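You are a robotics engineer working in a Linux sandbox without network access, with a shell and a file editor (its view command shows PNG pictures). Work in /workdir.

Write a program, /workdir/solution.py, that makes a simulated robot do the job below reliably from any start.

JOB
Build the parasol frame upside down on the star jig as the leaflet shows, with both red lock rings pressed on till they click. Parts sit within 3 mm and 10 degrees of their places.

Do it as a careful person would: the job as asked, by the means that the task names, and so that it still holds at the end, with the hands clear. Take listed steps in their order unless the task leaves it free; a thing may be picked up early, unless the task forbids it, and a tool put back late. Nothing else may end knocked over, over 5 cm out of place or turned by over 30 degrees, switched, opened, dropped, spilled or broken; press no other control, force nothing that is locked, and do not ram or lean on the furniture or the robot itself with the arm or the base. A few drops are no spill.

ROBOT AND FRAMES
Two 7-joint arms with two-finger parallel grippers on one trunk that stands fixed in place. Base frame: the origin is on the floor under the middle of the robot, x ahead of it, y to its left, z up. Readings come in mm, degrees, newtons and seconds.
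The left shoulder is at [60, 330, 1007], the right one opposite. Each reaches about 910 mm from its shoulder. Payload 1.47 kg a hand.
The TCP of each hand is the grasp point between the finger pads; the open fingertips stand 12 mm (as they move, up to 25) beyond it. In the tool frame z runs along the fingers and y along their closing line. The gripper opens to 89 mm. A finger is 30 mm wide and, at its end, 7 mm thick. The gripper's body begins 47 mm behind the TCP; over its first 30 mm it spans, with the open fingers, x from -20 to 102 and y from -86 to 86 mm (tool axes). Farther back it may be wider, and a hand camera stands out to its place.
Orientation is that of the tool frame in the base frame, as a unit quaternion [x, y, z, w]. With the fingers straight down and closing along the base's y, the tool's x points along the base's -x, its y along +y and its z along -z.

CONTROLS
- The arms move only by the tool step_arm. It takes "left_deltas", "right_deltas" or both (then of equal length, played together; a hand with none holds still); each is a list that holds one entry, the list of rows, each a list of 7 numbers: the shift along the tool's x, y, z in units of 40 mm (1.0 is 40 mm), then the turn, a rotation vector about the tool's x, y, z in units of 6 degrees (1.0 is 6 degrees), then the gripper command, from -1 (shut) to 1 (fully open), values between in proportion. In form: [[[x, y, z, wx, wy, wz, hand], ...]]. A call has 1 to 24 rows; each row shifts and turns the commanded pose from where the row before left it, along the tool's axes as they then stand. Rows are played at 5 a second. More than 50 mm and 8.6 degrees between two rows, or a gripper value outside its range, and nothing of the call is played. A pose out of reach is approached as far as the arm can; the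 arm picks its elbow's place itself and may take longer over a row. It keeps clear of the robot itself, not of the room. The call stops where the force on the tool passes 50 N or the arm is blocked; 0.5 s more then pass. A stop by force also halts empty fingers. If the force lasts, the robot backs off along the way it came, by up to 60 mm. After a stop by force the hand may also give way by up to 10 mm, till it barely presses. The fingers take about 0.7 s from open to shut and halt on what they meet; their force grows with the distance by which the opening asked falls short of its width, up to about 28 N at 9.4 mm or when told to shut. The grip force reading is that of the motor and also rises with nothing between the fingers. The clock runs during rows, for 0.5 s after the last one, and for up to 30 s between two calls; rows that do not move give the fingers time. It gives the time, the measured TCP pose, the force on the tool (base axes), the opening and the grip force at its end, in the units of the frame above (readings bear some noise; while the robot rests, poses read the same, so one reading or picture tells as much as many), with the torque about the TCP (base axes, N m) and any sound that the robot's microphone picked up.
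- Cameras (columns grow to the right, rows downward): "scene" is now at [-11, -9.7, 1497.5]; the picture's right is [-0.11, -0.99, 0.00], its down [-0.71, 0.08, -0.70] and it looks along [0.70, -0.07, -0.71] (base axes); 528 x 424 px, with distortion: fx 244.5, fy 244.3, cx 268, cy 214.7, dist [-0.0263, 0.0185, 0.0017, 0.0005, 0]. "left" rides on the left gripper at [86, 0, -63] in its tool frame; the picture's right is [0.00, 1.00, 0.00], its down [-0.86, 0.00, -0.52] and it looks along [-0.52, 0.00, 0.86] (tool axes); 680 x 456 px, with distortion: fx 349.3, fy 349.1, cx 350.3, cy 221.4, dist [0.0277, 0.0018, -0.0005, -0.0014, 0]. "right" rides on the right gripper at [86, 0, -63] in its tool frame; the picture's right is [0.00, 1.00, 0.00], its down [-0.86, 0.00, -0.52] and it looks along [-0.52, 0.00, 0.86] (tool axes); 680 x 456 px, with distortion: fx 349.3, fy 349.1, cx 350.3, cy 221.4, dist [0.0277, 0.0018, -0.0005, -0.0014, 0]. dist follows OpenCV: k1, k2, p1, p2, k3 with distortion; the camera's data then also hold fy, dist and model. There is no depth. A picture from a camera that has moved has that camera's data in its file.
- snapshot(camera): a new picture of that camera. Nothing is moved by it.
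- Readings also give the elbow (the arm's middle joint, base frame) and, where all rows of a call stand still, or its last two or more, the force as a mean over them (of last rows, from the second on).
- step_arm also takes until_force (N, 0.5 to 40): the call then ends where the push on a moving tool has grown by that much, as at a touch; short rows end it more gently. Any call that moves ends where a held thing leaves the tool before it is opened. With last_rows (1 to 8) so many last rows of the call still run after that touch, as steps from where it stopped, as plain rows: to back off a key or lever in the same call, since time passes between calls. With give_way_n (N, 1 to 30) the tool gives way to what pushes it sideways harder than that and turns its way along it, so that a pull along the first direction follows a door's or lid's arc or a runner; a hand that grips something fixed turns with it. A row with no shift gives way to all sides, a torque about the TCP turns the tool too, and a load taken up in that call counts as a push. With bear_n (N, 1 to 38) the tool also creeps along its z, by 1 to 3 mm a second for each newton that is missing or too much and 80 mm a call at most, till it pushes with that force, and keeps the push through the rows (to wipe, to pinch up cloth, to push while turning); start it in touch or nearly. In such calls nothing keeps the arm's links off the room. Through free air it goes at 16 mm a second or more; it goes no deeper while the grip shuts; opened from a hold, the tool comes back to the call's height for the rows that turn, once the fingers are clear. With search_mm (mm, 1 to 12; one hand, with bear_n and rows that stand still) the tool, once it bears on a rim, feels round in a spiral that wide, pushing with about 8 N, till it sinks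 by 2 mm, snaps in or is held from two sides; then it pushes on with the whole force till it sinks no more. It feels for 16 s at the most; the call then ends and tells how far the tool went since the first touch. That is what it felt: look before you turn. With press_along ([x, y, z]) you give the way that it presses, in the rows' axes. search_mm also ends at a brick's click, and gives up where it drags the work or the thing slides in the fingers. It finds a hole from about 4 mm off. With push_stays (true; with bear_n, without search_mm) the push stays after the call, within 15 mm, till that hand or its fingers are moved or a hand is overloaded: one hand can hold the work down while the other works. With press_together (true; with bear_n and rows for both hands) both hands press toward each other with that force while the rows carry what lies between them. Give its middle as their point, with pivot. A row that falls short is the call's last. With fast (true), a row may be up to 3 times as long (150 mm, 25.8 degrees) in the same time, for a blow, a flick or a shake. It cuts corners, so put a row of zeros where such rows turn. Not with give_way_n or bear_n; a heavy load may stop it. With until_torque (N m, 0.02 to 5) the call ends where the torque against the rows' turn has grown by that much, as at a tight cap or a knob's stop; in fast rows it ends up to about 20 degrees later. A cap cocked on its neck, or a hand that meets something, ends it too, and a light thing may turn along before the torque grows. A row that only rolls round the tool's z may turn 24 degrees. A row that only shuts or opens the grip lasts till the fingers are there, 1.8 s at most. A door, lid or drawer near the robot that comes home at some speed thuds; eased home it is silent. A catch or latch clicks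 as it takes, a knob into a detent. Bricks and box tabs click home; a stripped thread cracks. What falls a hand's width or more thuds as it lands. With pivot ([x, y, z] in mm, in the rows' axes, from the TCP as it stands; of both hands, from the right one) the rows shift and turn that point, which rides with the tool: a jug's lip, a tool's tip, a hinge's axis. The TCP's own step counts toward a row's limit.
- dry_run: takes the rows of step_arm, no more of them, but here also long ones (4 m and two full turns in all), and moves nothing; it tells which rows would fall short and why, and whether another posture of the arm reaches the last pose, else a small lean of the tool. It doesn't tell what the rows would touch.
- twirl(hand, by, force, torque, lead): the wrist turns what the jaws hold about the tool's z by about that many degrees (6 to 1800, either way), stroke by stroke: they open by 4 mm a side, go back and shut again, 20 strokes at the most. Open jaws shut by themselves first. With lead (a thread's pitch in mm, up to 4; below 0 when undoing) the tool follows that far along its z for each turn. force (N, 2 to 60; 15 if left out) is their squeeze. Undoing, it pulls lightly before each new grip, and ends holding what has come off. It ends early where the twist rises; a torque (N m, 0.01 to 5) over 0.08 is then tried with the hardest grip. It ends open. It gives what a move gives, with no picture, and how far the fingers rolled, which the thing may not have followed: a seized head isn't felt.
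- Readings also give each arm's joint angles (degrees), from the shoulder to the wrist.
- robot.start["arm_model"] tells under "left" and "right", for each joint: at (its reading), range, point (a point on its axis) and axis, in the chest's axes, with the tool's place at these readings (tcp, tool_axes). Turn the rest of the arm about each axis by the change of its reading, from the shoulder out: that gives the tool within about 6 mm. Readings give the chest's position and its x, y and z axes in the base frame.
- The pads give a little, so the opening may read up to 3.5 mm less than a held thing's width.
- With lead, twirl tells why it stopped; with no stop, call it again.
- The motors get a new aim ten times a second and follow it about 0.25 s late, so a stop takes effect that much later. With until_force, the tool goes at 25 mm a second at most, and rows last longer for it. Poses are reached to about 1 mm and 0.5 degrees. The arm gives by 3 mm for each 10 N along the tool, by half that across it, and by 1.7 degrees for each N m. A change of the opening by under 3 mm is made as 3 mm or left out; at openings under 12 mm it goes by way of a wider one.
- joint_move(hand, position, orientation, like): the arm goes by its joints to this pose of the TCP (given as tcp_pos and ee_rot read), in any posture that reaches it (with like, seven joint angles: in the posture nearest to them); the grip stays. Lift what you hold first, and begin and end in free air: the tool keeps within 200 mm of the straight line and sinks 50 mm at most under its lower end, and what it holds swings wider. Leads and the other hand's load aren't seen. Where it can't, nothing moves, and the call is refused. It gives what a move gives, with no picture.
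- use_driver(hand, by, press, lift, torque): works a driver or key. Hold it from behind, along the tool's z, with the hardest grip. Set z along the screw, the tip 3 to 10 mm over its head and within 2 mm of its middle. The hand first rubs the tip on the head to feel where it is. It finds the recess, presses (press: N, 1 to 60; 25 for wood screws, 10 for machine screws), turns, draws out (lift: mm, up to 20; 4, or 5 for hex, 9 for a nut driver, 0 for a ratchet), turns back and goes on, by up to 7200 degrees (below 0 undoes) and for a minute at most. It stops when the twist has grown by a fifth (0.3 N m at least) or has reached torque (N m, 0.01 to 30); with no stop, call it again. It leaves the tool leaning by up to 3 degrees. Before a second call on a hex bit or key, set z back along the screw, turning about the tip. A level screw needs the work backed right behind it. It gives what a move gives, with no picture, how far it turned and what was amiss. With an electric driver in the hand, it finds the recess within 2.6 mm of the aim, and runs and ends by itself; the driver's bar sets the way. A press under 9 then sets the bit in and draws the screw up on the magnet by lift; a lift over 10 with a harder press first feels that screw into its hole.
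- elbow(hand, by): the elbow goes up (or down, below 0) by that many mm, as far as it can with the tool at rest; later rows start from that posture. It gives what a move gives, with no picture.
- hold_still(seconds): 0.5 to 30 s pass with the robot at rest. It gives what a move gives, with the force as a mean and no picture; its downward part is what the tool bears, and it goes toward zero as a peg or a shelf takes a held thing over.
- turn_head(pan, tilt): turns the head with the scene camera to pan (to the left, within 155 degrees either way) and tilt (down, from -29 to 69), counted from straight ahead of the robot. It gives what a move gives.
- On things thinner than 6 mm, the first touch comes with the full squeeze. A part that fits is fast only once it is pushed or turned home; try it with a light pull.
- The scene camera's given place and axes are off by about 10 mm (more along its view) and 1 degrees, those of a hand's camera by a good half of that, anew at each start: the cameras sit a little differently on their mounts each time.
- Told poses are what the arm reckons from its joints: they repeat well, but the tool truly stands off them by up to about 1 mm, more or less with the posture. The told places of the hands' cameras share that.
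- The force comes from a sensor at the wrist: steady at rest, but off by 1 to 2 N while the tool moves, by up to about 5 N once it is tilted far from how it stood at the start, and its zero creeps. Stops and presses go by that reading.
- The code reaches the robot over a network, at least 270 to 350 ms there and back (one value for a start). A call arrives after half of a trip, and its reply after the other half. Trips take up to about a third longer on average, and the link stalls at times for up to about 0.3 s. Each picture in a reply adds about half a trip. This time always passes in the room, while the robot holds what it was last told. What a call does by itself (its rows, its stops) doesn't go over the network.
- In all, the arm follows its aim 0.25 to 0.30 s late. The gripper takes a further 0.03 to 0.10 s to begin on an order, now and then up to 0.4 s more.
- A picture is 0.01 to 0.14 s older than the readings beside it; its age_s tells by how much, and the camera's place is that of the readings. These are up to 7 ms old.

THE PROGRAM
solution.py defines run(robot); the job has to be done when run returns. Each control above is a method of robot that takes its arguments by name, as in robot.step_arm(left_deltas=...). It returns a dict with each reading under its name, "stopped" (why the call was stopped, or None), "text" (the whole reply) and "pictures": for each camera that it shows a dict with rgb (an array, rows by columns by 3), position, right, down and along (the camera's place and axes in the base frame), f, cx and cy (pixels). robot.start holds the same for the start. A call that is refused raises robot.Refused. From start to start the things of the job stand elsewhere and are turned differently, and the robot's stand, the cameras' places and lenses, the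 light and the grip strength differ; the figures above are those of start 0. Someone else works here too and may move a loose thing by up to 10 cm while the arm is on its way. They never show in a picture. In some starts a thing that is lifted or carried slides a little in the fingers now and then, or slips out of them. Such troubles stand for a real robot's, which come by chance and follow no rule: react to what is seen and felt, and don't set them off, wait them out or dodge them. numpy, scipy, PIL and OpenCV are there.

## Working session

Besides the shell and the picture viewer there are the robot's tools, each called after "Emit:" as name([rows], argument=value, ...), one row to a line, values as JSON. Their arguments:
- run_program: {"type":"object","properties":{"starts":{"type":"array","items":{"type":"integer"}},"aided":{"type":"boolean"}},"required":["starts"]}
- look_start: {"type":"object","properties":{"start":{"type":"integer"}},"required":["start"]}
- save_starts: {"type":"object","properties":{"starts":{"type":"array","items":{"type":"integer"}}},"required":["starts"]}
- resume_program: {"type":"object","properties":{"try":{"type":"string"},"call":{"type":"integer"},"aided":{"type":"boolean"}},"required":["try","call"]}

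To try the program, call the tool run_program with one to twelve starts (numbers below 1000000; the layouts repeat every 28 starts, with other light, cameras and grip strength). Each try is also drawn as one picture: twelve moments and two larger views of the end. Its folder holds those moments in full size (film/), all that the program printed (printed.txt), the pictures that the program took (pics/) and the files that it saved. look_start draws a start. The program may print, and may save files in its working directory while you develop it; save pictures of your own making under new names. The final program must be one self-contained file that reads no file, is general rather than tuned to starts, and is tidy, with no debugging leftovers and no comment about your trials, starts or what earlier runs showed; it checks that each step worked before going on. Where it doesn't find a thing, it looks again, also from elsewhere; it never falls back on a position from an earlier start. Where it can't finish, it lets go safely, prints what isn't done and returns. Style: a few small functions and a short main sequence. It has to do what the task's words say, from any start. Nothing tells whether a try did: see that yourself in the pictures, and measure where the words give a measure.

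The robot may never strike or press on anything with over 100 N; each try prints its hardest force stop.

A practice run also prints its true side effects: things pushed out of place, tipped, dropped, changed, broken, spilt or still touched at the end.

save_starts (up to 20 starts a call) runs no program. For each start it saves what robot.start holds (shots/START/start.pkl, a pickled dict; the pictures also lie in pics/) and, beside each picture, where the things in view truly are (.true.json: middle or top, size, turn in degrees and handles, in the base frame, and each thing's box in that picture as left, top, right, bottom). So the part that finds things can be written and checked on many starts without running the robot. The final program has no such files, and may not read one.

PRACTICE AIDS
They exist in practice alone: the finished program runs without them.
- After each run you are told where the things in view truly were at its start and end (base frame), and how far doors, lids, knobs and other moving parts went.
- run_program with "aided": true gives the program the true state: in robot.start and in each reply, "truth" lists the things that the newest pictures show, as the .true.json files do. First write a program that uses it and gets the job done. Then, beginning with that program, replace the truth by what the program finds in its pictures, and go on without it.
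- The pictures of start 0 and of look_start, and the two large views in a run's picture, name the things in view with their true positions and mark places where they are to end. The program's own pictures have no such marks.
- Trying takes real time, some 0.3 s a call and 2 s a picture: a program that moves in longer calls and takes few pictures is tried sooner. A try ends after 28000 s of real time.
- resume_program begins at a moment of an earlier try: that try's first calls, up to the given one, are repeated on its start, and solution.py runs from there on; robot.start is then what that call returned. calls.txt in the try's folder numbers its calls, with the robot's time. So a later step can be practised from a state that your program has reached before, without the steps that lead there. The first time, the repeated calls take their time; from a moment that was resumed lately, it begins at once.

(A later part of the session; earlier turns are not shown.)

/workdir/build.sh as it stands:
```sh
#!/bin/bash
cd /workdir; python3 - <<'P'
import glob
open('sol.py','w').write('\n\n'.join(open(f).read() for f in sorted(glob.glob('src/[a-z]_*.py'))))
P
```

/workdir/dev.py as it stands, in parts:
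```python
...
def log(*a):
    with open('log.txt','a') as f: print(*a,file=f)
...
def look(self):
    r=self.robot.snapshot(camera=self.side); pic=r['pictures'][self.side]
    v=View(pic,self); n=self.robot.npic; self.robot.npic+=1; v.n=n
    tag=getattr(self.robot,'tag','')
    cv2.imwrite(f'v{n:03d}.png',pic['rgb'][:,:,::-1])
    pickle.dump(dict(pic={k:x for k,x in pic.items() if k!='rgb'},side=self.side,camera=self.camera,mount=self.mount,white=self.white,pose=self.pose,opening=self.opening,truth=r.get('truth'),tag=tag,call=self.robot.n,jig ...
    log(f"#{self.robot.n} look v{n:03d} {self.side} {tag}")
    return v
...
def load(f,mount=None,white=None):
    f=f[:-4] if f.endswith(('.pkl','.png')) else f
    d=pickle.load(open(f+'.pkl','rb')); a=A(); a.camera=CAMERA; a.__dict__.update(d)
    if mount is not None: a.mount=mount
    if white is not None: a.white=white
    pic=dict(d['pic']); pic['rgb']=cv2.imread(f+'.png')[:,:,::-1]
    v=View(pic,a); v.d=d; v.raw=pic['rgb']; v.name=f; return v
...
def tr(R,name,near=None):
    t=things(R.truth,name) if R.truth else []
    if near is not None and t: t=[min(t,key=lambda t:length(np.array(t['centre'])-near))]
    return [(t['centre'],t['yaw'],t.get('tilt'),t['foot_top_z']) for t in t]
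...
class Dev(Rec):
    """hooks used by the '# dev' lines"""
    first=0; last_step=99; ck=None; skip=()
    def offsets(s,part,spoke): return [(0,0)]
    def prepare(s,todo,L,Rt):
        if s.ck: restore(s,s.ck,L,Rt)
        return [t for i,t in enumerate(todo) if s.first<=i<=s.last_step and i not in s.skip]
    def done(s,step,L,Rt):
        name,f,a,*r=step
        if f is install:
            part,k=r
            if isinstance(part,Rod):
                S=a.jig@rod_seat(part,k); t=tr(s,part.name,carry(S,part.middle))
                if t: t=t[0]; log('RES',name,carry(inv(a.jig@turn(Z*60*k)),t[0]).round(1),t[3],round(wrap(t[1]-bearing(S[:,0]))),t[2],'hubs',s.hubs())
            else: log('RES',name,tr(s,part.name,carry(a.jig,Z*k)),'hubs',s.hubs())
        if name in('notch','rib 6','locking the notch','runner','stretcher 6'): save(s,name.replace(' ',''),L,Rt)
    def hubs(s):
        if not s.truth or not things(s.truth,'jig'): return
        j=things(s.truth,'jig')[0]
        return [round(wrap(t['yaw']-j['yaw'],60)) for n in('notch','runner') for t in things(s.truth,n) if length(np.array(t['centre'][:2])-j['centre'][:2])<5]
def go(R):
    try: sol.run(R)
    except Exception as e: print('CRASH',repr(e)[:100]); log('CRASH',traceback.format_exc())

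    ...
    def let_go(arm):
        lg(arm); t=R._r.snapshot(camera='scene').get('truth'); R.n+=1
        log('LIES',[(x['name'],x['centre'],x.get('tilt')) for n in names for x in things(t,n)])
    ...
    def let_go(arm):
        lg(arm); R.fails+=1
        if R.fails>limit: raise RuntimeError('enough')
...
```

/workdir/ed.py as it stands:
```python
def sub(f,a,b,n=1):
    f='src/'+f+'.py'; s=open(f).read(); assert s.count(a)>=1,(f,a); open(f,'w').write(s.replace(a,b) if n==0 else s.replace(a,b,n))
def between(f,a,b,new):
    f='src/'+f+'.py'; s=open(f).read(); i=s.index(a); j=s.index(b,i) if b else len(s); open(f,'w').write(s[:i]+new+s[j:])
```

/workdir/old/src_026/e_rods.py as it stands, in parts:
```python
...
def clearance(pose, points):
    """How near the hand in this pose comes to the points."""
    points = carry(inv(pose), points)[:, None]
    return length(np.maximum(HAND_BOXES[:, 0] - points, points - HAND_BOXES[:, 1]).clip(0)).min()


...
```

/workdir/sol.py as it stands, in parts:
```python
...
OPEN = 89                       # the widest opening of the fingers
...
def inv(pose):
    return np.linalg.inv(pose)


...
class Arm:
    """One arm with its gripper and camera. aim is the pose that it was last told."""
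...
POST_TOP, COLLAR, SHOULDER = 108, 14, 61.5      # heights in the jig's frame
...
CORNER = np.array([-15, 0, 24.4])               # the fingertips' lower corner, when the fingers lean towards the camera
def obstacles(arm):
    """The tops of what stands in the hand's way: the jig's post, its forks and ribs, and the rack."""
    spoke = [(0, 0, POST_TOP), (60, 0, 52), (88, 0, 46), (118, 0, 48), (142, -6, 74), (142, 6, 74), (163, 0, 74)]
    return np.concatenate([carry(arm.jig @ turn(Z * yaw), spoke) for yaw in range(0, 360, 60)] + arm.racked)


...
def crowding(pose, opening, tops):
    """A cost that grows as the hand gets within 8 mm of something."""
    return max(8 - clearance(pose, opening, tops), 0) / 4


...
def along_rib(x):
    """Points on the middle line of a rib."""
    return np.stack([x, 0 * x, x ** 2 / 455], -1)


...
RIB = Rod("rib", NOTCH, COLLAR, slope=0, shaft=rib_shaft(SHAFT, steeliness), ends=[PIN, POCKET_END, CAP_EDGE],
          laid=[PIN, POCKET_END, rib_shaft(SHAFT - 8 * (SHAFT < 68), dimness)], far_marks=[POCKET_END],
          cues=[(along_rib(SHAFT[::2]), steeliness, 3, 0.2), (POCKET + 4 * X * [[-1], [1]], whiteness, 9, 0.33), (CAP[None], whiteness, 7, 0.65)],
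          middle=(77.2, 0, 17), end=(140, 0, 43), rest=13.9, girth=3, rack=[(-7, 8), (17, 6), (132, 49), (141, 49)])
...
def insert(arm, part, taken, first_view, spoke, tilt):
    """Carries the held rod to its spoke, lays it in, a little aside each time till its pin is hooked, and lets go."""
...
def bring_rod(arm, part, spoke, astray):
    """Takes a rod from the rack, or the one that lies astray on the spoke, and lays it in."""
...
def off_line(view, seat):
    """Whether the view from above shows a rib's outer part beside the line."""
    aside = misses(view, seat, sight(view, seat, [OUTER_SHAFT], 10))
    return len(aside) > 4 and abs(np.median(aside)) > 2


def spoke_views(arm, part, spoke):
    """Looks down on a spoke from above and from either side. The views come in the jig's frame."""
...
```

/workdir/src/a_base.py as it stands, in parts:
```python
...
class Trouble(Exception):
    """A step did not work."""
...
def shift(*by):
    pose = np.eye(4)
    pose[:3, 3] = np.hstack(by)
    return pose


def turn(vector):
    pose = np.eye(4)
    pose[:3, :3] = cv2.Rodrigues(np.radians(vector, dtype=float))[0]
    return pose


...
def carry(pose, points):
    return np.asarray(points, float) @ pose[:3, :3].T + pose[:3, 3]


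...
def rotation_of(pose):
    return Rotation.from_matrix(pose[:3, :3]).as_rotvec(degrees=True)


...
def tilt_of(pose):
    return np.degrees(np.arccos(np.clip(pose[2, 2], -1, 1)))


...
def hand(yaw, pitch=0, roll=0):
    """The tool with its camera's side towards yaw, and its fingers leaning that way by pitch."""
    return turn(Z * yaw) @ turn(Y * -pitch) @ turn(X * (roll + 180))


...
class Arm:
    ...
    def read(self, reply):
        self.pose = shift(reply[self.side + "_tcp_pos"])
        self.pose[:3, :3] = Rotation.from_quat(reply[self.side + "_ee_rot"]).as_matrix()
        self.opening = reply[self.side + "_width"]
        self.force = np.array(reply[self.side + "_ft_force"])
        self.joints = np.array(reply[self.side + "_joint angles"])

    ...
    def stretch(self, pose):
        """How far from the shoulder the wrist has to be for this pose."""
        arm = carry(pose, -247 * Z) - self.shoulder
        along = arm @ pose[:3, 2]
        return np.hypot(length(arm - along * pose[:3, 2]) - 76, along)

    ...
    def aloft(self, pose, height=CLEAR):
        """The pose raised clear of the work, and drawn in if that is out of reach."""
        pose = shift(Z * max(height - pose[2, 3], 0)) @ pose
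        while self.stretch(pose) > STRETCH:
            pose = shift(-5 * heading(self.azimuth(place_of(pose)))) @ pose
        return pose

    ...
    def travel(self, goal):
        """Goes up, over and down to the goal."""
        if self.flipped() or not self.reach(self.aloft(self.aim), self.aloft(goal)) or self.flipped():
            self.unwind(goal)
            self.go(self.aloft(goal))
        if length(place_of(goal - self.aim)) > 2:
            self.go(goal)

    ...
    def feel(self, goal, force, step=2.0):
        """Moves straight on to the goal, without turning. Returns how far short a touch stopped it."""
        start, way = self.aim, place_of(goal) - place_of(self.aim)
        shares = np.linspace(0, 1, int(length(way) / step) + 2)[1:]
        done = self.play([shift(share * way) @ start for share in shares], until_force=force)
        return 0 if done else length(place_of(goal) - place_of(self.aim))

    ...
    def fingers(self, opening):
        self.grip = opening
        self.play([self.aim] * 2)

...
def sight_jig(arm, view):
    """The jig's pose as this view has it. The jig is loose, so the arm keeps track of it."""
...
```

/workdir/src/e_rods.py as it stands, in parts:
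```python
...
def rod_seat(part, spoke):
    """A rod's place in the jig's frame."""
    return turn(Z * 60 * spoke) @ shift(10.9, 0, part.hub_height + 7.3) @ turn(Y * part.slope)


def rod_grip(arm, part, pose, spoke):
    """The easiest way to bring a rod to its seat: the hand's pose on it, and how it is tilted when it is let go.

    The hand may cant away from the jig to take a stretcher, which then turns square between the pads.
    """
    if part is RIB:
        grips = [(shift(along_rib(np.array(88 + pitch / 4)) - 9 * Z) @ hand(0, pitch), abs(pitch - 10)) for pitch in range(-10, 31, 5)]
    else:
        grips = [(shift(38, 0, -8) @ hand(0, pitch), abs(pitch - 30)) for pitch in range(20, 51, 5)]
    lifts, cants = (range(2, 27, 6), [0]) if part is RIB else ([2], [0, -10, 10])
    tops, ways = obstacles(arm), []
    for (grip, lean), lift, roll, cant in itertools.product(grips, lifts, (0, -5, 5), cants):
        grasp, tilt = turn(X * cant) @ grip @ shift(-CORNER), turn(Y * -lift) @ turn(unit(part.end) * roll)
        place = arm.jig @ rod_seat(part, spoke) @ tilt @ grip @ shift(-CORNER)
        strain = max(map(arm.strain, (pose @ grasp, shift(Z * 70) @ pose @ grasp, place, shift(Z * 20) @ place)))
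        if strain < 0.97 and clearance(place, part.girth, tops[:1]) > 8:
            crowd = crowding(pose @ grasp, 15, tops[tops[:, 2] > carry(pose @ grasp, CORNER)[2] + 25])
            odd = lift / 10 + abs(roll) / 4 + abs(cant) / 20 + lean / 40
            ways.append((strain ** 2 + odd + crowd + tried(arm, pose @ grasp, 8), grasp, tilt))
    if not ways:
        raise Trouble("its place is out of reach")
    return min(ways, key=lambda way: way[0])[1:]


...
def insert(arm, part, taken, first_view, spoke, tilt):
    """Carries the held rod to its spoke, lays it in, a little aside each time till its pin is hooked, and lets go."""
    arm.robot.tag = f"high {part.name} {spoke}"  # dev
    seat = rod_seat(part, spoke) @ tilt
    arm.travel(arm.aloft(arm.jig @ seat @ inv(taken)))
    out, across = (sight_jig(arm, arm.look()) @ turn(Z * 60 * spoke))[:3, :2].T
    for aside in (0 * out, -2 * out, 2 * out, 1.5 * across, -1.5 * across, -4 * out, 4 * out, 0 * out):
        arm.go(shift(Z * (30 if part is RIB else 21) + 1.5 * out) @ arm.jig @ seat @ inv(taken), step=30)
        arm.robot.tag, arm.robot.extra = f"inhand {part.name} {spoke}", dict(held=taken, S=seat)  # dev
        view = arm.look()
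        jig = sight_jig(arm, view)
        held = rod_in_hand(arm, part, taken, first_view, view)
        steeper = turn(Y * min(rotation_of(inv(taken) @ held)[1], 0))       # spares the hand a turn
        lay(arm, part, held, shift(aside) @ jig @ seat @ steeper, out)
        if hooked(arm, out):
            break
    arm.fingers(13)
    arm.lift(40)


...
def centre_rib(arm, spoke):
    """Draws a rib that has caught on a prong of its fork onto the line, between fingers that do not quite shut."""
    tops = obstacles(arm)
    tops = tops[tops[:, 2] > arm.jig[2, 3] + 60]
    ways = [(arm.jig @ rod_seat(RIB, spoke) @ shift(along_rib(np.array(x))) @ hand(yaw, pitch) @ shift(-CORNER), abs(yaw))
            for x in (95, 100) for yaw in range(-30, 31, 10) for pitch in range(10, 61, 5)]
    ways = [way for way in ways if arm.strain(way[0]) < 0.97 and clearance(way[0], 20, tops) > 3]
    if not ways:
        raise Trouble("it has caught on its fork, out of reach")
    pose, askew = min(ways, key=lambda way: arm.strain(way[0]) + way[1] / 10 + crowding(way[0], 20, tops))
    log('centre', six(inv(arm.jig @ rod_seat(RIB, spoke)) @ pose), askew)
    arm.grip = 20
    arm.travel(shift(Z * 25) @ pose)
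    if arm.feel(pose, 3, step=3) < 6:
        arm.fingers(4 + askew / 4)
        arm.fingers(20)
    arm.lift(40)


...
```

```bash
cd /workdir; cp -r src old/src_053; python3 - <<'E'
from ed import *
f='src/e_rods.py'
sub(f,'(range(2, 27, 6), [0])','(range(2, 33, 6), [0])')
sub(f,'odd = lift / 10 + abs(roll) / 4 + abs(cant) / 20 + lean / 40','odd = lift / 10 + abs(roll) * (12 + lift) / 50 + abs(cant) / 20 + lean / 40')
sub(f,'''    seat = rod_seat(part, spoke) @ tilt
    arm.travel(arm.aloft(arm.jig @ seat @ inv(taken)))
    out, across = (sight_jig(arm, arm.look()) @ turn(Z * 60 * spoke))[:3, :2].T
''','''    arm.travel(arm.aloft(arm.jig @ rod_seat(part, spoke) @ inv(taken)))
    out, across = (sight_jig(arm, arm.look()) @ turn(Z * 60 * spoke))[:3, :2].T
    seat = rod_seat(part, spoke) @ tilt
    arm.go(arm.aloft(shift(Z * (POST_TOP - part.hub_height)) @ arm.jig @ seat @ inv(taken), 0), step=30)      # its pin beside the post's tip
''')
sub(f,'''    arm.grip = 20
    arm.travel(shift(Z * 25) @ pose)
    if arm.feel(pose, 3, step=3) < 6:
        arm.fingers(4 + askew / 4)
        arm.fingers(20)''','''    arm.grip = 36
    arm.travel(shift(Z * 25) @ pose)
    if arm.feel(pose, 3, step=3) < 6:
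        arm.fingers(4 + askew / 4)
        arm.fingers(26)''')
sub(f,"clearance(way[0], 20, tops) > 3]","clearance(way[0], 36, tops) > 3]")
sub(f,"crowding(way[0], 20, tops))\n    log('centre'","crowding(way[0], 36, tops))\n    log('centre'")
sub(f,"for yaw in range(-30, 31, 10) for pitch in range(10, 61, 5)]","for yaw in range(-30, 31, 10) for pitch in range(10, 61, 5)]\n    ways = [way for way in ways if way[1] >= arm.robot.least_yaw]  # dev")
E
sed -i 's/first=0; last_step=99; ck=None; skip=()/first=0; last_step=99; ck=None; skip=(); least_yaw=0/' dev.py
./build.sh; cat > t_reach.py <<'E'
from dev import *
class Rb:
    start={'left_tcp_pos':[0,0,0],'left_ee_rot':[0,1,0,0],'left_width':88,'left_ft_force':[0,0,0],'left_joint angles':[0]*7}; least_yaw=0
a=Arm(Rb,'left')
sol.log=lambda *x: print('      ',*x)
for J in ((665,-115,-90),(715,-15,-90),(665,-65,-90),(615,-115,-90),(665,-15,-90),(665,85,-90),(665,35,-90),(565,-115,-90)):
    a.jig=shift(J[0],J[1],745.8)@turn(Z*J[2]); o=[]
    pose=shift(J[0]-60,J[1]+300,760)@turn(Z*-20)
    for k in range(6):
        g,t=rod_grip(a,RIB,pose,k); r=rotation_of(t); o.append(f"{-r[1]:.0f}/{r[0]:.0f}/p{180-tilt_of(g):.0f}")
        if -r[1]>10:
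            a.travel=lambda p:(_ for _ in()).throw(KeyError())
            try: centre_rib(a,k)
            except KeyError: pass
            except Trouble as e: print('     ',e)
    print(J,o)
E
python3 t_reach.py
```

```text
       centre [  88.75   -2.27   47.7  -157.19  -27.72  -65.11] 20
       centre [ 88.75   2.27  47.7  157.19 -27.72  65.11] 20
       centre [ 88.75   2.27  47.7  157.19 -27.72  65.11] 20
(665, -115, -90) ['26/0/p25', '20/0/p15', '26/-4/p15', '2/0/p0', '2/0/p5', '2/0/p5']
       centre [  88.75   -2.27   47.7  -157.19  -27.72  -65.11] 20
(715, -15, -90) ['2/5/p30', '14/0/p20', '2/-5/p30', '2/0/p5', '2/0/p10', '2/0/p5']
(665, -65, -90) ['2/0/p30', '2/0/p30', '2/0/p30', '2/0/p0', '2/0/p10', '2/0/p0']
(615, -115, -90) ['2/0/p30', '2/0/p30', '2/0/p30', '2/0/p5', '2/0/p10', '2/0/p10']
(665, -15, -90) ['2/0/p30', '2/0/p30', '2/0/p30', '2/0/p10', '2/0/p10', '2/0/p10']
(665, 85, -90) ['2/0/p10', '2/0/p25', '2/0/p20', '2/0/p10', '2/0/p10', '2/0/p10']
(665, 35, -90) ['2/0/p20', '2/0/p30', '2/0/p25', '2/0/p10', '2/0/p10', '2/0/p10']
(565, -115, -90) ['2/0/p25', '2/0/p30', '2/0/p15', '2/0/p10', '2/0/p10', '2/0/p10']Traceback (most recent call last):
  File "<stdin>", line 3, in <module>
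  File "/workdir/ed.py", line 2, in sub
    f='src/'+f+'.py'; s=open(f).read(); assert s.count(a)>=1,(f,a); open(f,'w').write(s.replace(a,b) if n==0 else s.replace(a,b,n))
                        ~~~~^^^
FileNotFoundError: [Errno 2] No such file or directory: 'src/src/e_rods.py.py'
```

```bash
cd /workdir; python3 - <<'E'
from ed import *
f='e_rods'
sub(f,'(range(2, 27, 6), [0])','(range(2, 33, 6), [0])')
sub(f,'odd = lift / 10 + abs(roll) / 4 + abs(cant) / 20 + lean / 40','odd = lift / 10 + abs(roll) * (12 + lift) / 50 + abs(cant) / 20 + lean / 40')
sub(f,'''    seat = rod_seat(part, spoke) @ tilt
    arm.travel(arm.aloft(arm.jig @ seat @ inv(taken)))
    out, across = (sight_jig(arm, arm.look()) @ turn(Z * 60 * spoke))[:3, :2].T
''','''    arm.travel(arm.aloft(arm.jig @ rod_seat(part, spoke) @ inv(taken)))
    out, across = (sight_jig(arm, arm.look()) @ turn(Z * 60 * spoke))[:3, :2].T
    seat = rod_seat(part, spoke) @ tilt
    arm.go(arm.aloft(shift(Z * (POST_TOP - part.hub_height)) @ arm.jig @ seat @ inv(taken), 0), step=30)      # its pin beside the post's tip
''')
sub(f,'''    arm.grip = 20
    arm.travel(shift(Z * 25) @ pose)
    if arm.feel(pose, 3, step=3) < 6:
        arm.fingers(4 + askew / 4)
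        arm.fingers(20)''','''    arm.grip = 36
    arm.travel(shift(Z * 25) @ pose)
    if arm.feel(pose, 3, step=3) < 6:
        arm.fingers(4 + askew / 4)
        arm.fingers(26)''')
sub(f,"clearance(way[0], 20, tops) > 3]","clearance(way[0], 36, tops) > 3]")
sub(f,"crowding(way[0], 20, tops))\n    log('centre'","crowding(way[0], 36, tops))\n    log('centre'")
sub(f,"for yaw in range(-30, 31, 10) for pitch in range(10, 61, 5)]","for yaw in range(-30, 31, 10) for pitch in range(10, 61, 5)]\n    ways = [way for way in ways if way[1] >= arm.robot.least_yaw]  # dev")
E
./build.sh; python3 t_reach.py
```

```text
       centre [  88.75   -2.27   47.7  -157.19  -27.72  -65.11] 20
       centre [ 88.75   2.27  47.7  157.19 -27.72  65.11] 20
       centre [ 88.75   2.27  47.7  157.19 -27.72  65.11] 20
(665, -115, -90) ['26/0/p25', '20/0/p15', '32/0/p20', '2/0/p0', '2/0/p5', '2/0/p5']
       centre [  88.75   -2.27   47.7  -157.19  -27.72  -65.11] 20
(715, -15, -90) ['2/5/p30', '14/0/p20', '2/-5/p30', '2/0/p5', '2/0/p10', '2/0/p5']
(665, -65, -90) ['2/0/p30', '2/0/p30', '2/0/p30', '2/0/p0', '2/0/p10', '2/0/p0']
(615, -115, -90) ['2/0/p30', '2/0/p30', '2/0/p30', '2/0/p5', '2/0/p10', '2/0/p10']
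(665, -15, -90) ['2/0/p30', '2/0/p30', '2/0/p30', '2/0/p10', '2/0/p10', '2/0/p10']
(665, 85, -90) ['2/0/p10', '2/0/p25', '2/0/p20', '2/0/p10', '2/0/p10', '2/0/p10']
(665, 35, -90) ['2/0/p20', '2/0/p30', '2/0/p25', '2/0/p10', '2/0/p10', '2/0/p10']
(565, -115, -90) ['2/0/p25', '2/0/p30', '2/0/p15', '2/0/p10', '2/0/p10', '2/0/p10']
```

```bash
cd /workdir; cat > solution.py <<'E'
import sys; sys.path.insert(0,'/workdir')
from dev import *
def run(robot):
    R=Dev(robot); R.last_step=1; go(R)
    L=Arm(R,'left'); Rt=Arm(R,'right'); n,ds=pickle.load(open('notch.ck','rb')); L.__dict__.update(ds[0]); L.read(R.last) ; L.aim=L.pose; L.grip=OPEN
    rng=np.random.default_rng(int(abs(robot.start['left_tcp_pos'][0])*10)+1)
    natural=sol.rod_grip; far=L.stretch(shift(L.jig[:2,3]+[80,-60],800)@hand(-30,30))>650
    conds=[(26,3.5),(26,-3.7),(32,3.5),(32,-3.7),(32,0),(32,0),(26,0)]
    def state(spoke):
        v=next(spoke_views(L,RIB,spoke)); F=L.jig@turn(Z*60*spoke); t=tr(R,'curved rib',carry(F,[85,0,40]))[0]
        return off_line(v,rod_seat(RIB,spoke)),carry(inv(F),t[0])[1].round(1),t[2]
    for spoke in (0,5,4,1,3,2):
        lift,off=conds[rng.integers(len(conds))]; R.used=(lift,off)
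        def rod_grip(arm,part,pose,spoke):
            if far:
                g,t=natural(arm,part,pose,spoke); R.used=('natural',rotation_of(t).round(),0); return g,t
            ways=[]; tops=obstacles(arm)
            tilt=turn(Z*np.degrees(off/100))@turn(Y*-lift)
            for pitch in range(-10,31,5):
                grip=shift(along_rib(np.array(88+pitch/4))-9*Z)@hand(0,pitch)@shift(-CORNER)
                place=arm.jig@rod_seat(part,spoke)@tilt@grip
                strain=max(map(arm.strain,(pose@grip,shift(Z*70)@pose@grip,place,shift(Z*20)@place)))
                if strain<.97 and clearance(place,3,tops[:1])>8: ways.append((strain**2+abs(pitch-30)/30,grip,tilt))
            if not ways: raise Trouble('reach')
            return min(ways,key=lambda w:w[0])[1:]
        sol.rod_grip=rod_grip
        try:
            bring_rod(L,RIB,spoke,None)
            s=state(spoke); log('TRIAL',*R.used,*s,R.hubs())
            if (s[0] and s[2]<10) or (far and R.used[1][1]<-10):
                R.least_yaw=0 if far else rng.choice([0,20,20,30])
                centre_rib(L,spoke); log('NUDGE',R.least_yaw,s,'->',state(spoke),R.hubs())
        except Trouble as e:
            log('SKIP',e); let_go(L)
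E
```

```text
(no output)
```

Emit:
run_program(starts=[18,74,46,23,0,1,3,4,12,19,21,22], aided=true)

```text
start 18: the program ran to its end; ended at 504 s after 249 calls; force stops 0; side effects: none; picture: runs/054_start18/film.png
truly, at the start (base frame, mm): star jig middle [665.0, -115.0, 797.0], turned -90.0 degrees; wide notch middle [540.0, 99.0, 759.0], turned 143.0 degrees; wide runner middle [560.0, -466.0, 767.0], turned -108.0 degrees; curved rib middle [671.0, 233.0, 785.0], turned 1.0 degrees; silver stretcher middle [694.0, -334.0, 761.0], turned -3.0 degrees; curved rib middle [672.0, 207.0, 785.0], turned 1.0 degrees; silver stretcher middle [693.0, -360.0, 761.0], turned -3.0 degrees; curved rib middle [672.0, 181.0, 785.0], turned 1.0 degrees; silver stretcher middle [691.0, -386.0, 761.0], turned -3.0 degrees; curved rib middle [673.0, 155.0, 785.0], turned 1.0 degrees; silver stretcher middle [690.0, -412.0, 761.0], turned -3.0 degrees; curved rib middle [673.0, 129.0, 785.0], turned 1.0 degrees; silver stretcher middle [688.0, -438.0, 761.0], turned -3.0 degrees; curved rib middle [674.0, 103.0, 785.0], turned 1.0 degrees; silver stretcher middle [687.0, -464.0, 761.0], turned -3.0 degrees; red lock ring middle [673.0, 144.0, 753.0], turned 47.0 degrees
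truly, at the end (base frame, mm): star jig middle [665.0, -115.0, 797.0], turned -90.0 degrees; wide notch middle [665.0, -115.0, 770.0], turned 150.0 degrees; wide runner middle [560.0, -466.0, 767.0], turned -108.0 degrees; curved rib middle [590.0, -71.0, 793.0], turned 150.0 degrees; curved rib middle [591.0, -158.0, 792.0], turned -150.0 degrees; curved rib middle [665.0, -29.0, 792.0], turned 90.0 degrees; curved rib middle [665.0, -200.0, 792.0], turned -90.0 degrees; curved rib middle [739.0, -157.0, 792.0], turned -30.0 degrees; curved rib middle [739.0, -72.0, 792.0], turned 30.0 degrees; red lock ring middle [672.0, 143.0, 753.0], turned 47.0 degrees; red lock ring middle [544.0, -324.0, 750.0], turned 61.0 degrees; curved rib holder middle [642.0, 166.0, 775.0], turned -89.0 degrees; stretcher holder middle [672.0, -398.0, 752.0], turned -93.0 degrees; parasol leaflet middle [991.0, -85.0, 873.0], turned -85.0 degrees

start 74: the program ran to its end; ended at 535 s after 265 calls; force stops 0; side effects: none; picture: runs/054_start74/film.png
truly, at the start (base frame, mm): star jig middle [665.0, -115.0, 797.0], turned -90.0 degrees; wide notch middle [540.0, 99.0, 759.0], turned 143.0 degrees; wide runner middle [560.0, -466.0, 767.0], turned -108.0 degrees; curved rib middle [671.0, 233.0, 785.0], turned 1.0 degrees; curved rib middle [672.0, 207.0, 785.0], turned 1.0 degrees; curved rib middle [672.0, 181.0, 785.0], turned 1.0 degrees; curved rib middle [673.0, 155.0, 785.0], turned 1.0 degrees; silver stretcher middle [690.0, -412.0, 761.0], turned -3.0 degrees; curved rib middle [673.0, 129.0, 785.0], turned 1.0 degrees; silver stretcher middle [688.0, -438.0, 761.0], turned -3.0 degrees; curved rib middle [674.0, 103.0, 785.0], turned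 1.0 degrees; silver stretcher middle [687.0, -464.0, 761.0], turned -3.0 degrees; red lock ring middle [673.0, 144.0, 753.0], turned 47.0 degrees; red lock ring middle [544.0, -324.0, 750.0], turned 61.0 degrees
truly, at the end (base frame, mm): star jig middle [665.0, -115.0, 797.0], turned -90.0 degrees; wide notch middle [666.0, -115.0, 770.0], turned 150.0 degrees; wide runner middle [560.0, -466.0, 767.0], turned -108.0 degrees; curved rib middle [592.0, -72.0, 792.0], turned 150.0 degrees; curved rib middle [592.0, -157.0, 792.0], turned -150.0 degrees; curved rib middle [666.0, -30.0, 783.0], turned 90.0 degrees; curved rib middle [665.0, -200.0, 792.0], turned -90.0 degrees; curved rib middle [739.0, -158.0, 793.0], turned -30.0 degrees; curved rib middle [739.0, -72.0, 793.0], turned 30.0 degrees; red lock ring middle [672.0, 143.0, 753.0], turned 47.0 degrees; red lock ring middle [544.0, -324.0, 750.0], turned 61.0 degrees; curved rib holder middle [642.0, 167.0, 775.0], turned -89.0 degrees; stretcher holder middle [672.0, -398.0, 752.0], turned -93.0 degrees; parasol leaflet middle [991.0, -85.0, 873.0], turned -85.0 degrees

start 46: the program ran to its end; ended at 501 s after 237 calls; force stops 0; side effects: none; picture: runs/054_start46/film.png
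truly, at the start (base frame, mm): star jig middle [665.0, -115.0, 797.0], turned -90.0 degrees; wide notch middle [540.0, 99.0, 759.0], turned 143.0 degrees; wide runner middle [559.0, -466.0, 767.0], turned -108.0 degrees; curved rib middle [671.0, 232.0, 785.0], turned 1.0 degrees; silver stretcher middle [694.0, -335.0, 761.0], turned -3.0 degrees; curved rib middle [672.0, 206.0, 785.0], turned 1.0 degrees; curved rib middle [672.0, 180.0, 785.0], turned 1.0 degrees; silver stretcher middle [691.0, -386.0, 761.0], turned -3.0 degrees; curved rib middle [673.0, 154.0, 785.0], turned 1.0 degrees; silver stretcher middle [689.0, -412.0, 761.0], turned -3.0 degrees; curved rib middle [673.0, 128.0, 785.0], turned 1.0 degrees; silver stretcher middle [688.0, -438.0, 761.0], turned -3.0 degrees; curved rib middle [674.0, 102.0, 785.0], turned 1.0 degrees; silver stretcher middle [686.0, -464.0, 761.0], turned -3.0 degrees; red lock ring middle [673.0, 143.0, 753.0], turned 47.0 degrees; red lock ring middle [544.0, -325.0, 750.0], turned 61.0 degrees
truly, at the end (base frame, mm): star jig middle [665.0, -115.0, 797.0], turned -90.0 degrees; wide notch middle [665.0, -115.0, 770.0], turned 150.0 degrees; wide runner middle [559.0, -466.0, 767.0], turned -108.0 degrees; curved rib middle [591.0, -72.0, 792.0], turned 150.0 degrees; curved rib middle [592.0, -158.0, 792.0], turned -150.0 degrees; curved rib middle [665.0, -30.0, 792.0], turned 90.0 degrees; curved rib middle [665.0, -200.0, 792.0], turned -90.0 degrees; curved rib middle [739.0, -158.0, 793.0], turned -30.0 degrees; curved rib middle [739.0, -72.0, 792.0], turned 30.0 degrees; red lock ring middle [672.0, 143.0, 753.0], turned 47.0 degrees; red lock ring middle [544.0, -325.0, 750.0], turned 61.0 degrees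; curved rib holder middle [642.0, 167.0, 775.0], turned -89.0 degrees; stretcher holder middle [672.0, -398.0, 752.0], turned -93.0 degrees; parasol leaflet middle [990.0, -86.0, 873.0], turned -85.0 degrees

start 23: the program ran to its end; ended at 497 s after 237 calls; force stops 0; side effects: none; picture: runs/054_start23/film.png
truly, at the start (base frame, mm): star jig middle [715.0, -15.0, 797.0], turned -90.0 degrees; wide notch middle [554.0, 275.0, 756.0], turned -125.0 degrees; wide runner middle [535.0, -377.0, 758.0], turned 10.0 degrees; curved rib middle [714.0, 325.0, 785.0], turned 4.0 degrees; silver stretcher middle [714.0, -240.0, 761.0], turned 0.0 degrees; curved rib middle [716.0, 300.0, 785.0], turned 4.0 degrees; silver stretcher middle [714.0, -266.0, 761.0], turned 0.0 degrees; curved rib middle [718.0, 274.0, 785.0], turned 4.0 degrees; silver stretcher middle [714.0, -292.0, 761.0], turned 0.0 degrees; curved rib middle [719.0, 248.0, 785.0], turned 4.0 degrees; silver stretcher middle [714.0, -318.0, 761.0], turned 0.0 degrees; curved rib middle [721.0, 222.0, 785.0], turned 4.0 degrees; silver stretcher middle [714.0, -344.0, 761.0], turned 0.0 degrees; curved rib middle [723.0, 196.0, 785.0], turned 4.0 degrees; silver stretcher middle [714.0, -370.0, 761.0], turned 0.0 degrees; red lock ring middle [713.0, 318.0, 753.0], turned 107.0 degrees
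truly, at the end (base frame, mm): star jig middle [715.0, -15.0, 797.0], turned -90.0 degrees; wide notch middle [715.0, -15.0, 770.0], turned -29.0 degrees; wide runner middle [535.0, -377.0, 758.0], turned 10.0 degrees; curved rib middle [639.0, 28.0, 793.0], turned 150.0 degrees; silver stretcher middle [714.0, -240.0, 761.0], turned 0.0 degrees; curved rib middle [641.0, -58.0, 792.0], turned -150.0 degrees; silver stretcher middle [714.0, -266.0, 761.0], turned 0.0 degrees; curved rib middle [715.0, 70.0, 792.0], turned 90.0 degrees; curved rib middle [715.0, -100.0, 792.0], turned -90.0 degrees; curved rib middle [788.0, -57.0, 792.0], turned -30.0 degrees; curved rib middle [788.0, 28.0, 792.0], turned 30.0 degrees; red lock ring middle [651.0, -267.0, 753.0], turned -19.0 degrees; curved rib holder middle [688.0, 258.0, 775.0], turned -86.0 degrees; stretcher holder middle [695.0, -305.0, 752.0], turned -90.0 degrees; parasol leaflet middle [1009.0, -101.0, 873.0], turned -92.0 degrees

start 0: the program ran to its end; ended at 651 s after 331 calls; force stops 0; side effects: none; picture: runs/054_start0/film.png
truly, at the start (base frame, mm): star jig middle [615.0, -65.0, 797.0], turned -90.0 degrees; wide notch middle [452.0, 213.0, 750.0], turned 8.0 degrees; wide runner middle [688.0, -441.0, 767.0], turned 123.0 degrees; curved rib middle [630.0, 266.0, 785.0], turned 1.0 degrees; silver stretcher middle [621.0, -293.0, 761.0], turned -9.0 degrees; curved rib middle [631.0, 240.0, 785.0], turned 1.0 degrees; silver stretcher middle [617.0, -318.0, 761.0], turned -9.0 degrees; curved rib middle [631.0, 214.0, 785.0], turned 1.0 degrees; silver stretcher middle [613.0, -344.0, 761.0], turned -9.0 degrees; curved rib middle [631.0, 188.0, 785.0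], turned 1.0 degrees; silver stretcher middle [609.0, -370.0, 761.0], turned -9.0 degrees; curved rib middle [631.0, 162.0, 785.0], turned 1.0 degrees; silver stretcher middle [605.0, -395.0, 761.0], turned -9.0 degrees; curved rib middle [632.0, 136.0, 785.0], turned 1.0 degrees; silver stretcher middle [601.0, -421.0, 761.0], turned -9.0 degrees; red lock ring middle [505.0, 289.0, 751.0], turned 98.0 degrees
truly, at the end (base frame, mm): star jig middle [615.0, -65.0, 797.0], turned -90.0 degrees; wide notch middle [615.0, -65.0, 770.0], turned -89.0 degrees; wide runner middle [688.0, -441.0, 767.0], turned 123.0 degrees; curved rib middle [541.0, -22.0, 793.0], turned 150.0 degrees; silver stretcher middle [621.0, -293.0, 761.0], turned -9.0 degrees; curved rib middle [542.0, -107.0, 783.0], turned -151.0 degrees; curved rib middle [614.0, 21.0, 792.0], turned 90.0 degrees; curved rib middle [615.0, -150.0, 792.0], turned -90.0 degrees; curved rib middle [689.0, -107.0, 792.0], turned -30.0 degrees; curved rib middle [688.0, -22.0, 792.0], turned 30.0 degrees; red lock ring middle [503.0, 291.0, 751.0], turned 98.0 degrees; red lock ring middle [505.0, -300.0, 753.0], turned -99.0 degrees; curved rib holder middle [600.0, 203.0, 775.0], turned -89.0 degrees; stretcher holder middle [592.0, -354.0, 752.0], turned -99.0 degrees; parasol leaflet middle [936.0, -126.0, 873.0], turned -80.0 degrees

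start 1: the program ran to its end; ended at 500 s after 230 calls; force stops 0; side effects: none; picture: runs/054_start1/film.png
truly, at the start (base frame, mm): star jig middle [565.0, -65.0, 797.0], turned -90.0 degrees; wide notch middle [436.0, 311.0, 759.0], turned 59.0 degrees; wide runner middle [426.0, -471.0, 758.0], turned 50.0 degrees; curved rib middle [563.0, 311.0, 785.0], turned 7.0 degrees; silver stretcher middle [562.0, -269.0, 761.0], turned 2.0 degrees; curved rib middle [566.0, 286.0, 785.0], turned 7.0 degrees; silver stretcher middle [562.0, -295.0, 761.0], turned 2.0 degrees; curved rib middle [569.0, 260.0, 785.0], turned 7.0 degrees; silver stretcher middle [563.0, -321.0, 761.0], turned 2.0 degrees; curved rib middle [573.0, 234.0, 785.0], turned 7.0 degrees; silver stretcher middle [564.0, -347.0, 761.0], turned 2.0 degrees; curved rib middle [576.0, 208.0, 785.0], turned 7.0 degrees; silver stretcher middle [565.0, -373.0, 761.0], turned 2.0 degrees; curved rib middle [579.0, 182.0, 785.0], turned 7.0 degrees; silver stretcher middle [566.0, -399.0, 761.0], turned 2.0 degrees; red lock ring middle [443.0, 248.0, 753.0], turned 73.0 degrees
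truly, at the end (base frame, mm): star jig middle [565.0, -65.0, 797.0], turned -90.0 degrees; wide notch middle [565.0, -65.0, 770.0], turned -35.0 degrees; wide runner middle [426.0, -471.0, 758.0], turned 50.0 degrees; silver stretcher middle [562.0, -269.0, 761.0], turned 2.0 degrees; curved rib middle [566.0, 286.0, 785.0], turned 7.0 degrees; curved rib middle [492.0, -22.0, 792.0], turned 151.0 degrees; curved rib middle [491.0, -107.0, 792.0], turned -150.0 degrees; curved rib middle [566.0, 20.0, 792.0], turned 91.0 degrees; curved rib middle [640.0, -9.0, 750.0], turned -2.0 degrees; red lock ring middle [443.0, 248.0, 753.0], turned 73.0 degrees; red lock ring middle [471.0, -268.0, 753.0], turned -7.0 degrees; curved rib holder middle [541.0, 243.0, 775.0], turned -83.0 degrees; stretcher holder middle [545.0, -335.0, 752.0], turned -88.0 degrees; parasol leaflet middle [906.0, -79.0, 873.0], turned -90.0 degrees

start 3: the program ran to its end; ended at 482 s after 223 calls; force stops 0; side effects: none; picture: runs/054_start3/film.png
truly, at the start (base frame, mm): star jig middle [565.0, -115.0, 797.0], turned -90.0 degrees; wide notch middle [449.0, 206.0, 759.0], turned -90.0 degrees; wide runner middle [438.0, -409.0, 767.0], turned -128.0 degrees; curved rib middle [574.0, 232.0, 785.0], turned 0.0 degrees; silver stretcher middle [567.0, -365.0, 761.0], turned -19.0 degrees; curved rib middle [574.0, 206.0, 785.0], turned 0.0 degrees; silver stretcher middle [559.0, -389.0, 761.0], turned -19.0 degrees; curved rib middle [575.0, 180.0, 785.0], turned 0.0 degrees; silver stretcher middle [550.0, -414.0, 761.0], turned -19.0 degrees; curved rib middle [575.0, 154.0, 785.0], turned 0.0 degrees; silver stretcher middle [542.0, -439.0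, 761.0], turned -19.0 degrees; curved rib middle [575.0, 128.0, 785.0], turned 0.0 degrees; silver stretcher middle [534.0, -463.0, 761.0], turned -19.0 degrees; curved rib middle [575.0, 102.0, 785.0], turned 0.0 degrees; silver stretcher middle [525.0, -488.0, 761.0], turned -19.0 degrees; red lock ring middle [565.0, 210.0, 753.0], turned -113.0 degrees
truly, at the end (base frame, mm): star jig middle [565.0, -115.0, 797.0], turned -90.0 degrees; wide notch middle [565.0, -115.0, 770.0], turned -29.0 degrees; wide runner middle [438.0, -409.0, 767.0], turned -128.0 degrees; curved rib middle [491.0, -73.0, 792.0], turned 150.0 degrees; curved rib middle [491.0, -158.0, 792.0], turned -150.0 degrees; curved rib middle [565.0, -30.0, 792.0], turned 90.0 degrees; curved rib middle [565.0, -200.0, 792.0], turned -90.0 degrees; silver stretcher middle [534.0, -463.0, 761.0], turned -19.0 degrees; curved rib middle [645.0, -74.0, 763.0], turned 26.0 degrees; silver stretcher middle [525.0, -488.0, 761.0], turned -19.0 degrees; red lock ring middle [419.0, -328.0, 750.0], turned 90.0 degrees; curved rib holder middle [544.0, 168.0, 775.0], turned -89.0 degrees; stretcher holder middle [528.0, -420.0, 752.0], turned -109.0 degrees; parasol leaflet middle [881.0, -202.0, 873.0], turned -96.0 degrees

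start 4: the program ran to its end; ended at 605 s after 288 calls; force stops 0; side effects: none; picture: runs/054_start4/film.png
truly, at the start (base frame, mm): star jig middle [515.0, -65.0, 797.0], turned -90.0 degrees; wide notch middle [351.0, 175.0, 750.0], turned -161.0 degrees; wide runner middle [339.0, -421.0, 758.0], turned -64.0 degrees; curved rib middle [525.0, 290.0, 785.0], turned 0.0 degrees; silver stretcher middle [571.0, -322.0, 761.0], turned -16.0 degrees; curved rib middle [525.0, 264.0, 785.0], turned 0.0 degrees; silver stretcher middle [564.0, -347.0, 761.0], turned -16.0 degrees; curved rib middle [525.0, 238.0, 785.0], turned 0.0 degrees; silver stretcher middle [557.0, -372.0, 761.0], turned -16.0 degrees; curved rib middle [525.0, 212.0, 785.0], turned 0.0 degrees; silver stretcher middle [551.0, -397.0, 761.0], turned -16.0 degrees; curved rib middle [525.0, 186.0, 785.0], turned 0.0 degrees; silver stretcher middle [544.0, -422.0, 761.0], turned -16.0 degrees; curved rib middle [525.0, 160.0, 785.0], turned 0.0 degrees; silver stretcher middle [537.0, -447.0, 761.0], turned -16.0 degrees; red lock ring middle [524.0, 174.0, 753.0], turned 110.0 degrees
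truly, at the end (base frame, mm): star jig middle [515.0, -65.0, 797.0], turned -90.0 degrees; wide notch middle [515.0, -65.0, 770.0], turned -89.0 degrees; wide runner middle [339.0, -421.0, 758.0], turned -64.0 degrees; curved rib middle [441.0, -23.0, 792.0], turned 150.0 degrees; curved rib middle [427.0, -90.0, 760.0], turned -152.0 degrees; curved rib middle [514.0, 20.0, 792.0], turned 90.0 degrees; curved rib middle [520.0, -154.0, 763.0], turned -89.0 degrees; curved rib middle [589.0, -107.0, 792.0], turned -30.0 degrees; curved rib middle [599.0, -37.0, 755.0], turned 35.0 degrees; silver stretcher middle [537.0, -447.0, 761.0], turned -16.0 degrees; red lock ring middle [524.0, 174.0, 753.0], turned 110.0 degrees; red lock ring middle [447.0, -295.0, 753.0], turned -15.0 degrees; curved rib holder middle [495.0, 225.0, 775.0], turned -90.0 degrees; parasol leaflet middle [773.0, -31.0, 873.0], turned -91.0 degrees; stretcher holder middle [536.0, -379.0, 752.0], turned -106.0 degrees
notch: the fingers are empty

start 12: the program ran to its end; ended at 449 s after 200 calls; force stops 0; side effects: none; picture: runs/054_start12/film.png
truly, at the start (base frame, mm): star jig middle [565.0, 35.0, 797.0], turned -90.0 degrees; wide notch middle [402.0, 360.0, 750.0], turned -37.0 degrees; wide runner middle [407.0, -345.0, 762.0], turned -113.0 degrees; curved rib middle [575.0, 390.0, 785.0], turned 0.0 degrees; silver stretcher middle [584.0, -225.0, 761.0], turned -13.0 degrees; curved rib middle [575.0, 364.0, 785.0], turned 0.0 degrees; silver stretcher middle [579.0, -250.0, 761.0], turned -13.0 degrees; curved rib middle [575.0, 338.0, 785.0], turned 0.0 degrees; silver stretcher middle [573.0, -275.0, 761.0], turned -13.0 degrees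; curved rib middle [575.0, 312.0, 785.0], turned 0.0 degrees; silver stretcher middle [567.0, -301.0, 761.0], turned -13.0 degrees; curved rib middle [575.0, 286.0, 785.0], turned 0.0 degrees; silver stretcher middle [561.0, -326.0, 761.0], turned -13.0 degrees; curved rib middle [575.0, 260.0, 785.0], turned 0.0 degrees; silver stretcher middle [556.0, -351.0, 761.0], turned -13.0 degrees; red lock ring middle [450.0, 285.0, 753.0], turned -90.0 degrees
truly, at the end (base frame, mm): star jig middle [565.0, 35.0, 797.0], turned -90.0 degrees; wide notch middle [565.0, 35.0, 770.0], turned -148.0 degrees; wide runner middle [407.0, -345.0, 762.0], turned -113.0 degrees; curved rib middle [491.0, 77.0, 793.0], turned 150.0 degrees; curved rib middle [575.0, 287.0, 788.0], turned 0.0 degrees; curved rib middle [638.0, -8.0, 792.0], turned -30.0 degrees; red lock ring middle [450.0, 285.0, 753.0], turned -90.0 degrees; red lock ring middle [461.0, -200.0, 753.0], turned 179.0 degrees; curved rib holder middle [545.0, 326.0, 775.0], turned -90.0 degrees; stretcher holder middle [552.0, -284.0, 752.0], turned -103.0 degrees; parasol leaflet middle [887.0, -8.0, 873.0], turned -100.0 degrees

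start 19: the program ran to its end; ended at 491 s after 218 calls; force stops 0; side effects: none; picture: runs/054_start19/film.png
truly, at the start (base frame, mm): star jig middle [565.0, 85.0, 797.0], turned -90.0 degrees; wide notch middle [415.0, 428.0, 756.0], turned 106.0 degrees; wide runner middle [438.0, -192.0, 767.0], turned 87.0 degrees; curved rib middle [578.0, 430.0, 785.0], turned -4.0 degrees; silver stretcher middle [539.0, -136.0, 761.0], turned 3.0 degrees; curved rib middle [576.0, 404.0, 785.0], turned -4.0 degrees; silver stretcher middle [541.0, -162.0, 761.0], turned 3.0 degrees; curved rib middle [574.0, 378.0, 785.0], turned -4.0 degrees; silver stretcher middle [542.0, -188.0, 761.0], turned 3.0 degrees; curved rib middle [572.0, 353.0, 785.0], turned -4.0 degrees; silver stretcher middle [544.0, -213.0, 761.0], turned 3.0 degrees; curved rib middle [570.0, 327.0, 785.0], turned -4.0 degrees; silver stretcher middle [545.0, -239.0, 761.0], turned 3.0 degrees; curved rib middle [568.0, 301.0, 785.0], turned -4.0 degrees; silver stretcher middle [546.0, -265.0, 761.0], turned 3.0 degrees; red lock ring middle [572.0, 320.0, 753.0], turned 12.0 degrees
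truly, at the end (base frame, mm): star jig middle [565.0, 85.0, 797.0], turned -90.0 degrees; wide notch middle [565.0, 86.0, 770.0], turned -91.0 degrees; wide runner middle [438.0, -192.0, 767.0], turned 87.0 degrees; silver stretcher middle [539.0, -136.0, 761.0], turned 3.0 degrees; silver stretcher middle [541.0, -162.0, 761.0], turned 3.0 degrees; curved rib middle [491.0, 128.0, 792.0], turned 150.0 degrees; curved rib middle [491.0, 43.0, 792.0], turned -150.0 degrees; silver stretcher middle [545.0, -239.0, 761.0], turned 3.0 degrees; curved rib middle [639.0, 43.0, 792.0], turned -30.0 degrees; silver stretcher middle [546.0, -265.0, 761.0], turned 3.0 degrees; red lock ring middle [572.0, 321.0, 753.0], turned 12.0 degrees; red lock ring middle [437.0, -135.0, 753.0], turned -112.0 degrees; curved rib holder middle [543.0, 368.0, 775.0], turned -94.0 degrees; stretcher holder middle [524.0, -201.0, 752.0], turned -87.0 degrees; parasol leaflet middle [876.0, 89.0, 873.0], turned -87.0 degrees; square blue handle middle [585.0, -785.0, 777.0], turned -90.0 degrees

start 21: the program ran to its end; ended at 476 s after 228 calls; force stops 0; side effects: none; picture: runs/054_start21/film.png
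truly, at the start (base frame, mm): star jig middle [565.0, -15.0, 797.0], turned -90.0 degrees; wide notch middle [423.0, 258.0, 759.0], turned 152.0 degrees; wide runner middle [639.0, -420.0, 758.0], turned 52.0 degrees; curved rib middle [575.0, 316.0, 785.0], turned -4.0 degrees; silver stretcher middle [538.0, -237.0, 761.0], turned -1.0 degrees; curved rib middle [574.0, 290.0, 785.0], turned -4.0 degrees; silver stretcher middle [537.0, -263.0, 761.0], turned -1.0 degrees; curved rib middle [572.0, 264.0, 785.0], turned -4.0 degrees; silver stretcher middle [537.0, -289.0, 761.0], turned -1.0 degrees; curved rib middle [570.0, 238.0, 785.0], turned -4.0 degrees; silver stretcher middle [536.0, -315.0, 761.0], turned -1.0 degrees; curved rib middle [569.0, 212.0, 785.0], turned -4.0 degrees; silver stretcher middle [535.0, -341.0, 761.0], turned -1.0 degrees; curved rib middle [567.0, 187.0, 785.0], turned -4.0 degrees; silver stretcher middle [535.0, -367.0, 761.0], turned -1.0 degrees; red lock ring middle [578.0, 378.0, 744.0], turned 63.0 degrees
truly, at the end (base frame, mm): star jig middle [565.0, -15.0, 797.0], turned -90.0 degrees; wide notch middle [565.0, -15.0, 770.0], turned -155.0 degrees; wide runner middle [639.0, -420.0, 758.0], turned 52.0 degrees; silver stretcher middle [538.0, -237.0, 761.0], turned -1.0 degrees; silver stretcher middle [537.0, -263.0, 761.0], turned -1.0 degrees; curved rib middle [571.0, 265.0, 785.0], turned -4.0 degrees; silver stretcher middle [537.0, -289.0, 761.0], turned -1.0 degrees; curved rib middle [485.0, 30.0, 763.0], turned 157.0 degrees; silver stretcher middle [536.0, -315.0, 761.0], turned -1.0 degrees; curved rib middle [491.0, -57.0, 792.0], turned -149.0 degrees; silver stretcher middle [535.0, -341.0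, 761.0], turned -1.0 degrees; curved rib middle [566.0, 71.0, 792.0], turned 90.0 degrees; silver stretcher middle [535.0, -367.0, 761.0], turned -1.0 degrees; red lock ring middle [578.0, 378.0, 744.0], turned 63.0 degrees; red lock ring middle [439.0, -246.0, 753.0], turned 149.0 degrees; curved rib holder middle [540.0, 254.0, 775.0], turned -94.0 degrees

start 22: the program ran to its end; ended at 516 s after 247 calls; force stops 0; side effects: none; picture: runs/054_start22/film.png
truly, at the start (base frame, mm): star jig middle [615.0, -15.0, 797.0], turned -90.0 degrees; wide notch middle [451.0, 230.0, 750.0], turned 123.0 degrees; wide runner middle [442.0, -353.0, 758.0], turned -115.0 degrees; curved rib middle [625.0, 340.0, 785.0], turned 0.0 degrees; silver stretcher middle [626.0, -235.0, 761.0], turned 5.0 degrees; curved rib middle [625.0, 314.0, 785.0], turned 0.0 degrees; silver stretcher middle [628.0, -261.0, 761.0], turned 5.0 degrees; curved rib middle [625.0, 288.0, 785.0], turned 0.0 degrees; silver stretcher middle [630.0, -287.0, 761.0], turned 5.0 degrees; curved rib middle [625.0, 262.0, 785.0], turned 0.0 degrees; silver stretcher middle [632.0, -313.0, 761.0], turned 5.0 degrees; curved rib middle [625.0, 236.0, 785.0], turned 0.0 degrees; silver stretcher middle [635.0, -339.0, 761.0], turned 5.0 degrees; curved rib middle [625.0, 210.0, 785.0], turned 0.0 degrees; silver stretcher middle [637.0, -365.0, 761.0], turned 5.0 degrees; red lock ring middle [620.0, 232.0, 753.0], turned -92.0 degrees
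truly, at the end (base frame, mm): star jig middle [615.0, -15.0, 797.0], turned -90.0 degrees; wide notch middle [615.0, -15.0, 770.0], turned 27.0 degrees; wide runner middle [442.0, -353.0, 758.0], turned -115.0 degrees; curved rib middle [542.0, 28.0, 792.0], turned 150.0 degrees; silver stretcher middle [626.0, -235.0, 761.0], turned 5.0 degrees; curved rib middle [541.0, -57.0, 792.0], turned -150.0 degrees; silver stretcher middle [628.0, -261.0, 761.0], turned 5.0 degrees; curved rib middle [615.0, 70.0, 792.0], turned 90.0 degrees; curved rib middle [615.0, -100.0, 792.0], turned -90.0 degrees; curved rib middle [689.0, -58.0, 793.0], turned -30.0 degrees; curved rib middle [689.0, 27.0, 792.0], turned 30.0 degrees; red lock ring middle [620.0, 233.0, 753.0], turned -91.0 degrees; red lock ring middle [534.0, -251.0, 753.0], turned 95.0 degrees; curved rib holder middle [594.0, 276.0, 775.0], turned -90.0 degrees; parasol leaflet middle [909.0, -28.0, 873.0], turned -99.0 degrees; stretcher holder middle [613.0, -302.0, 752.0], turned -85.0 degrees
```

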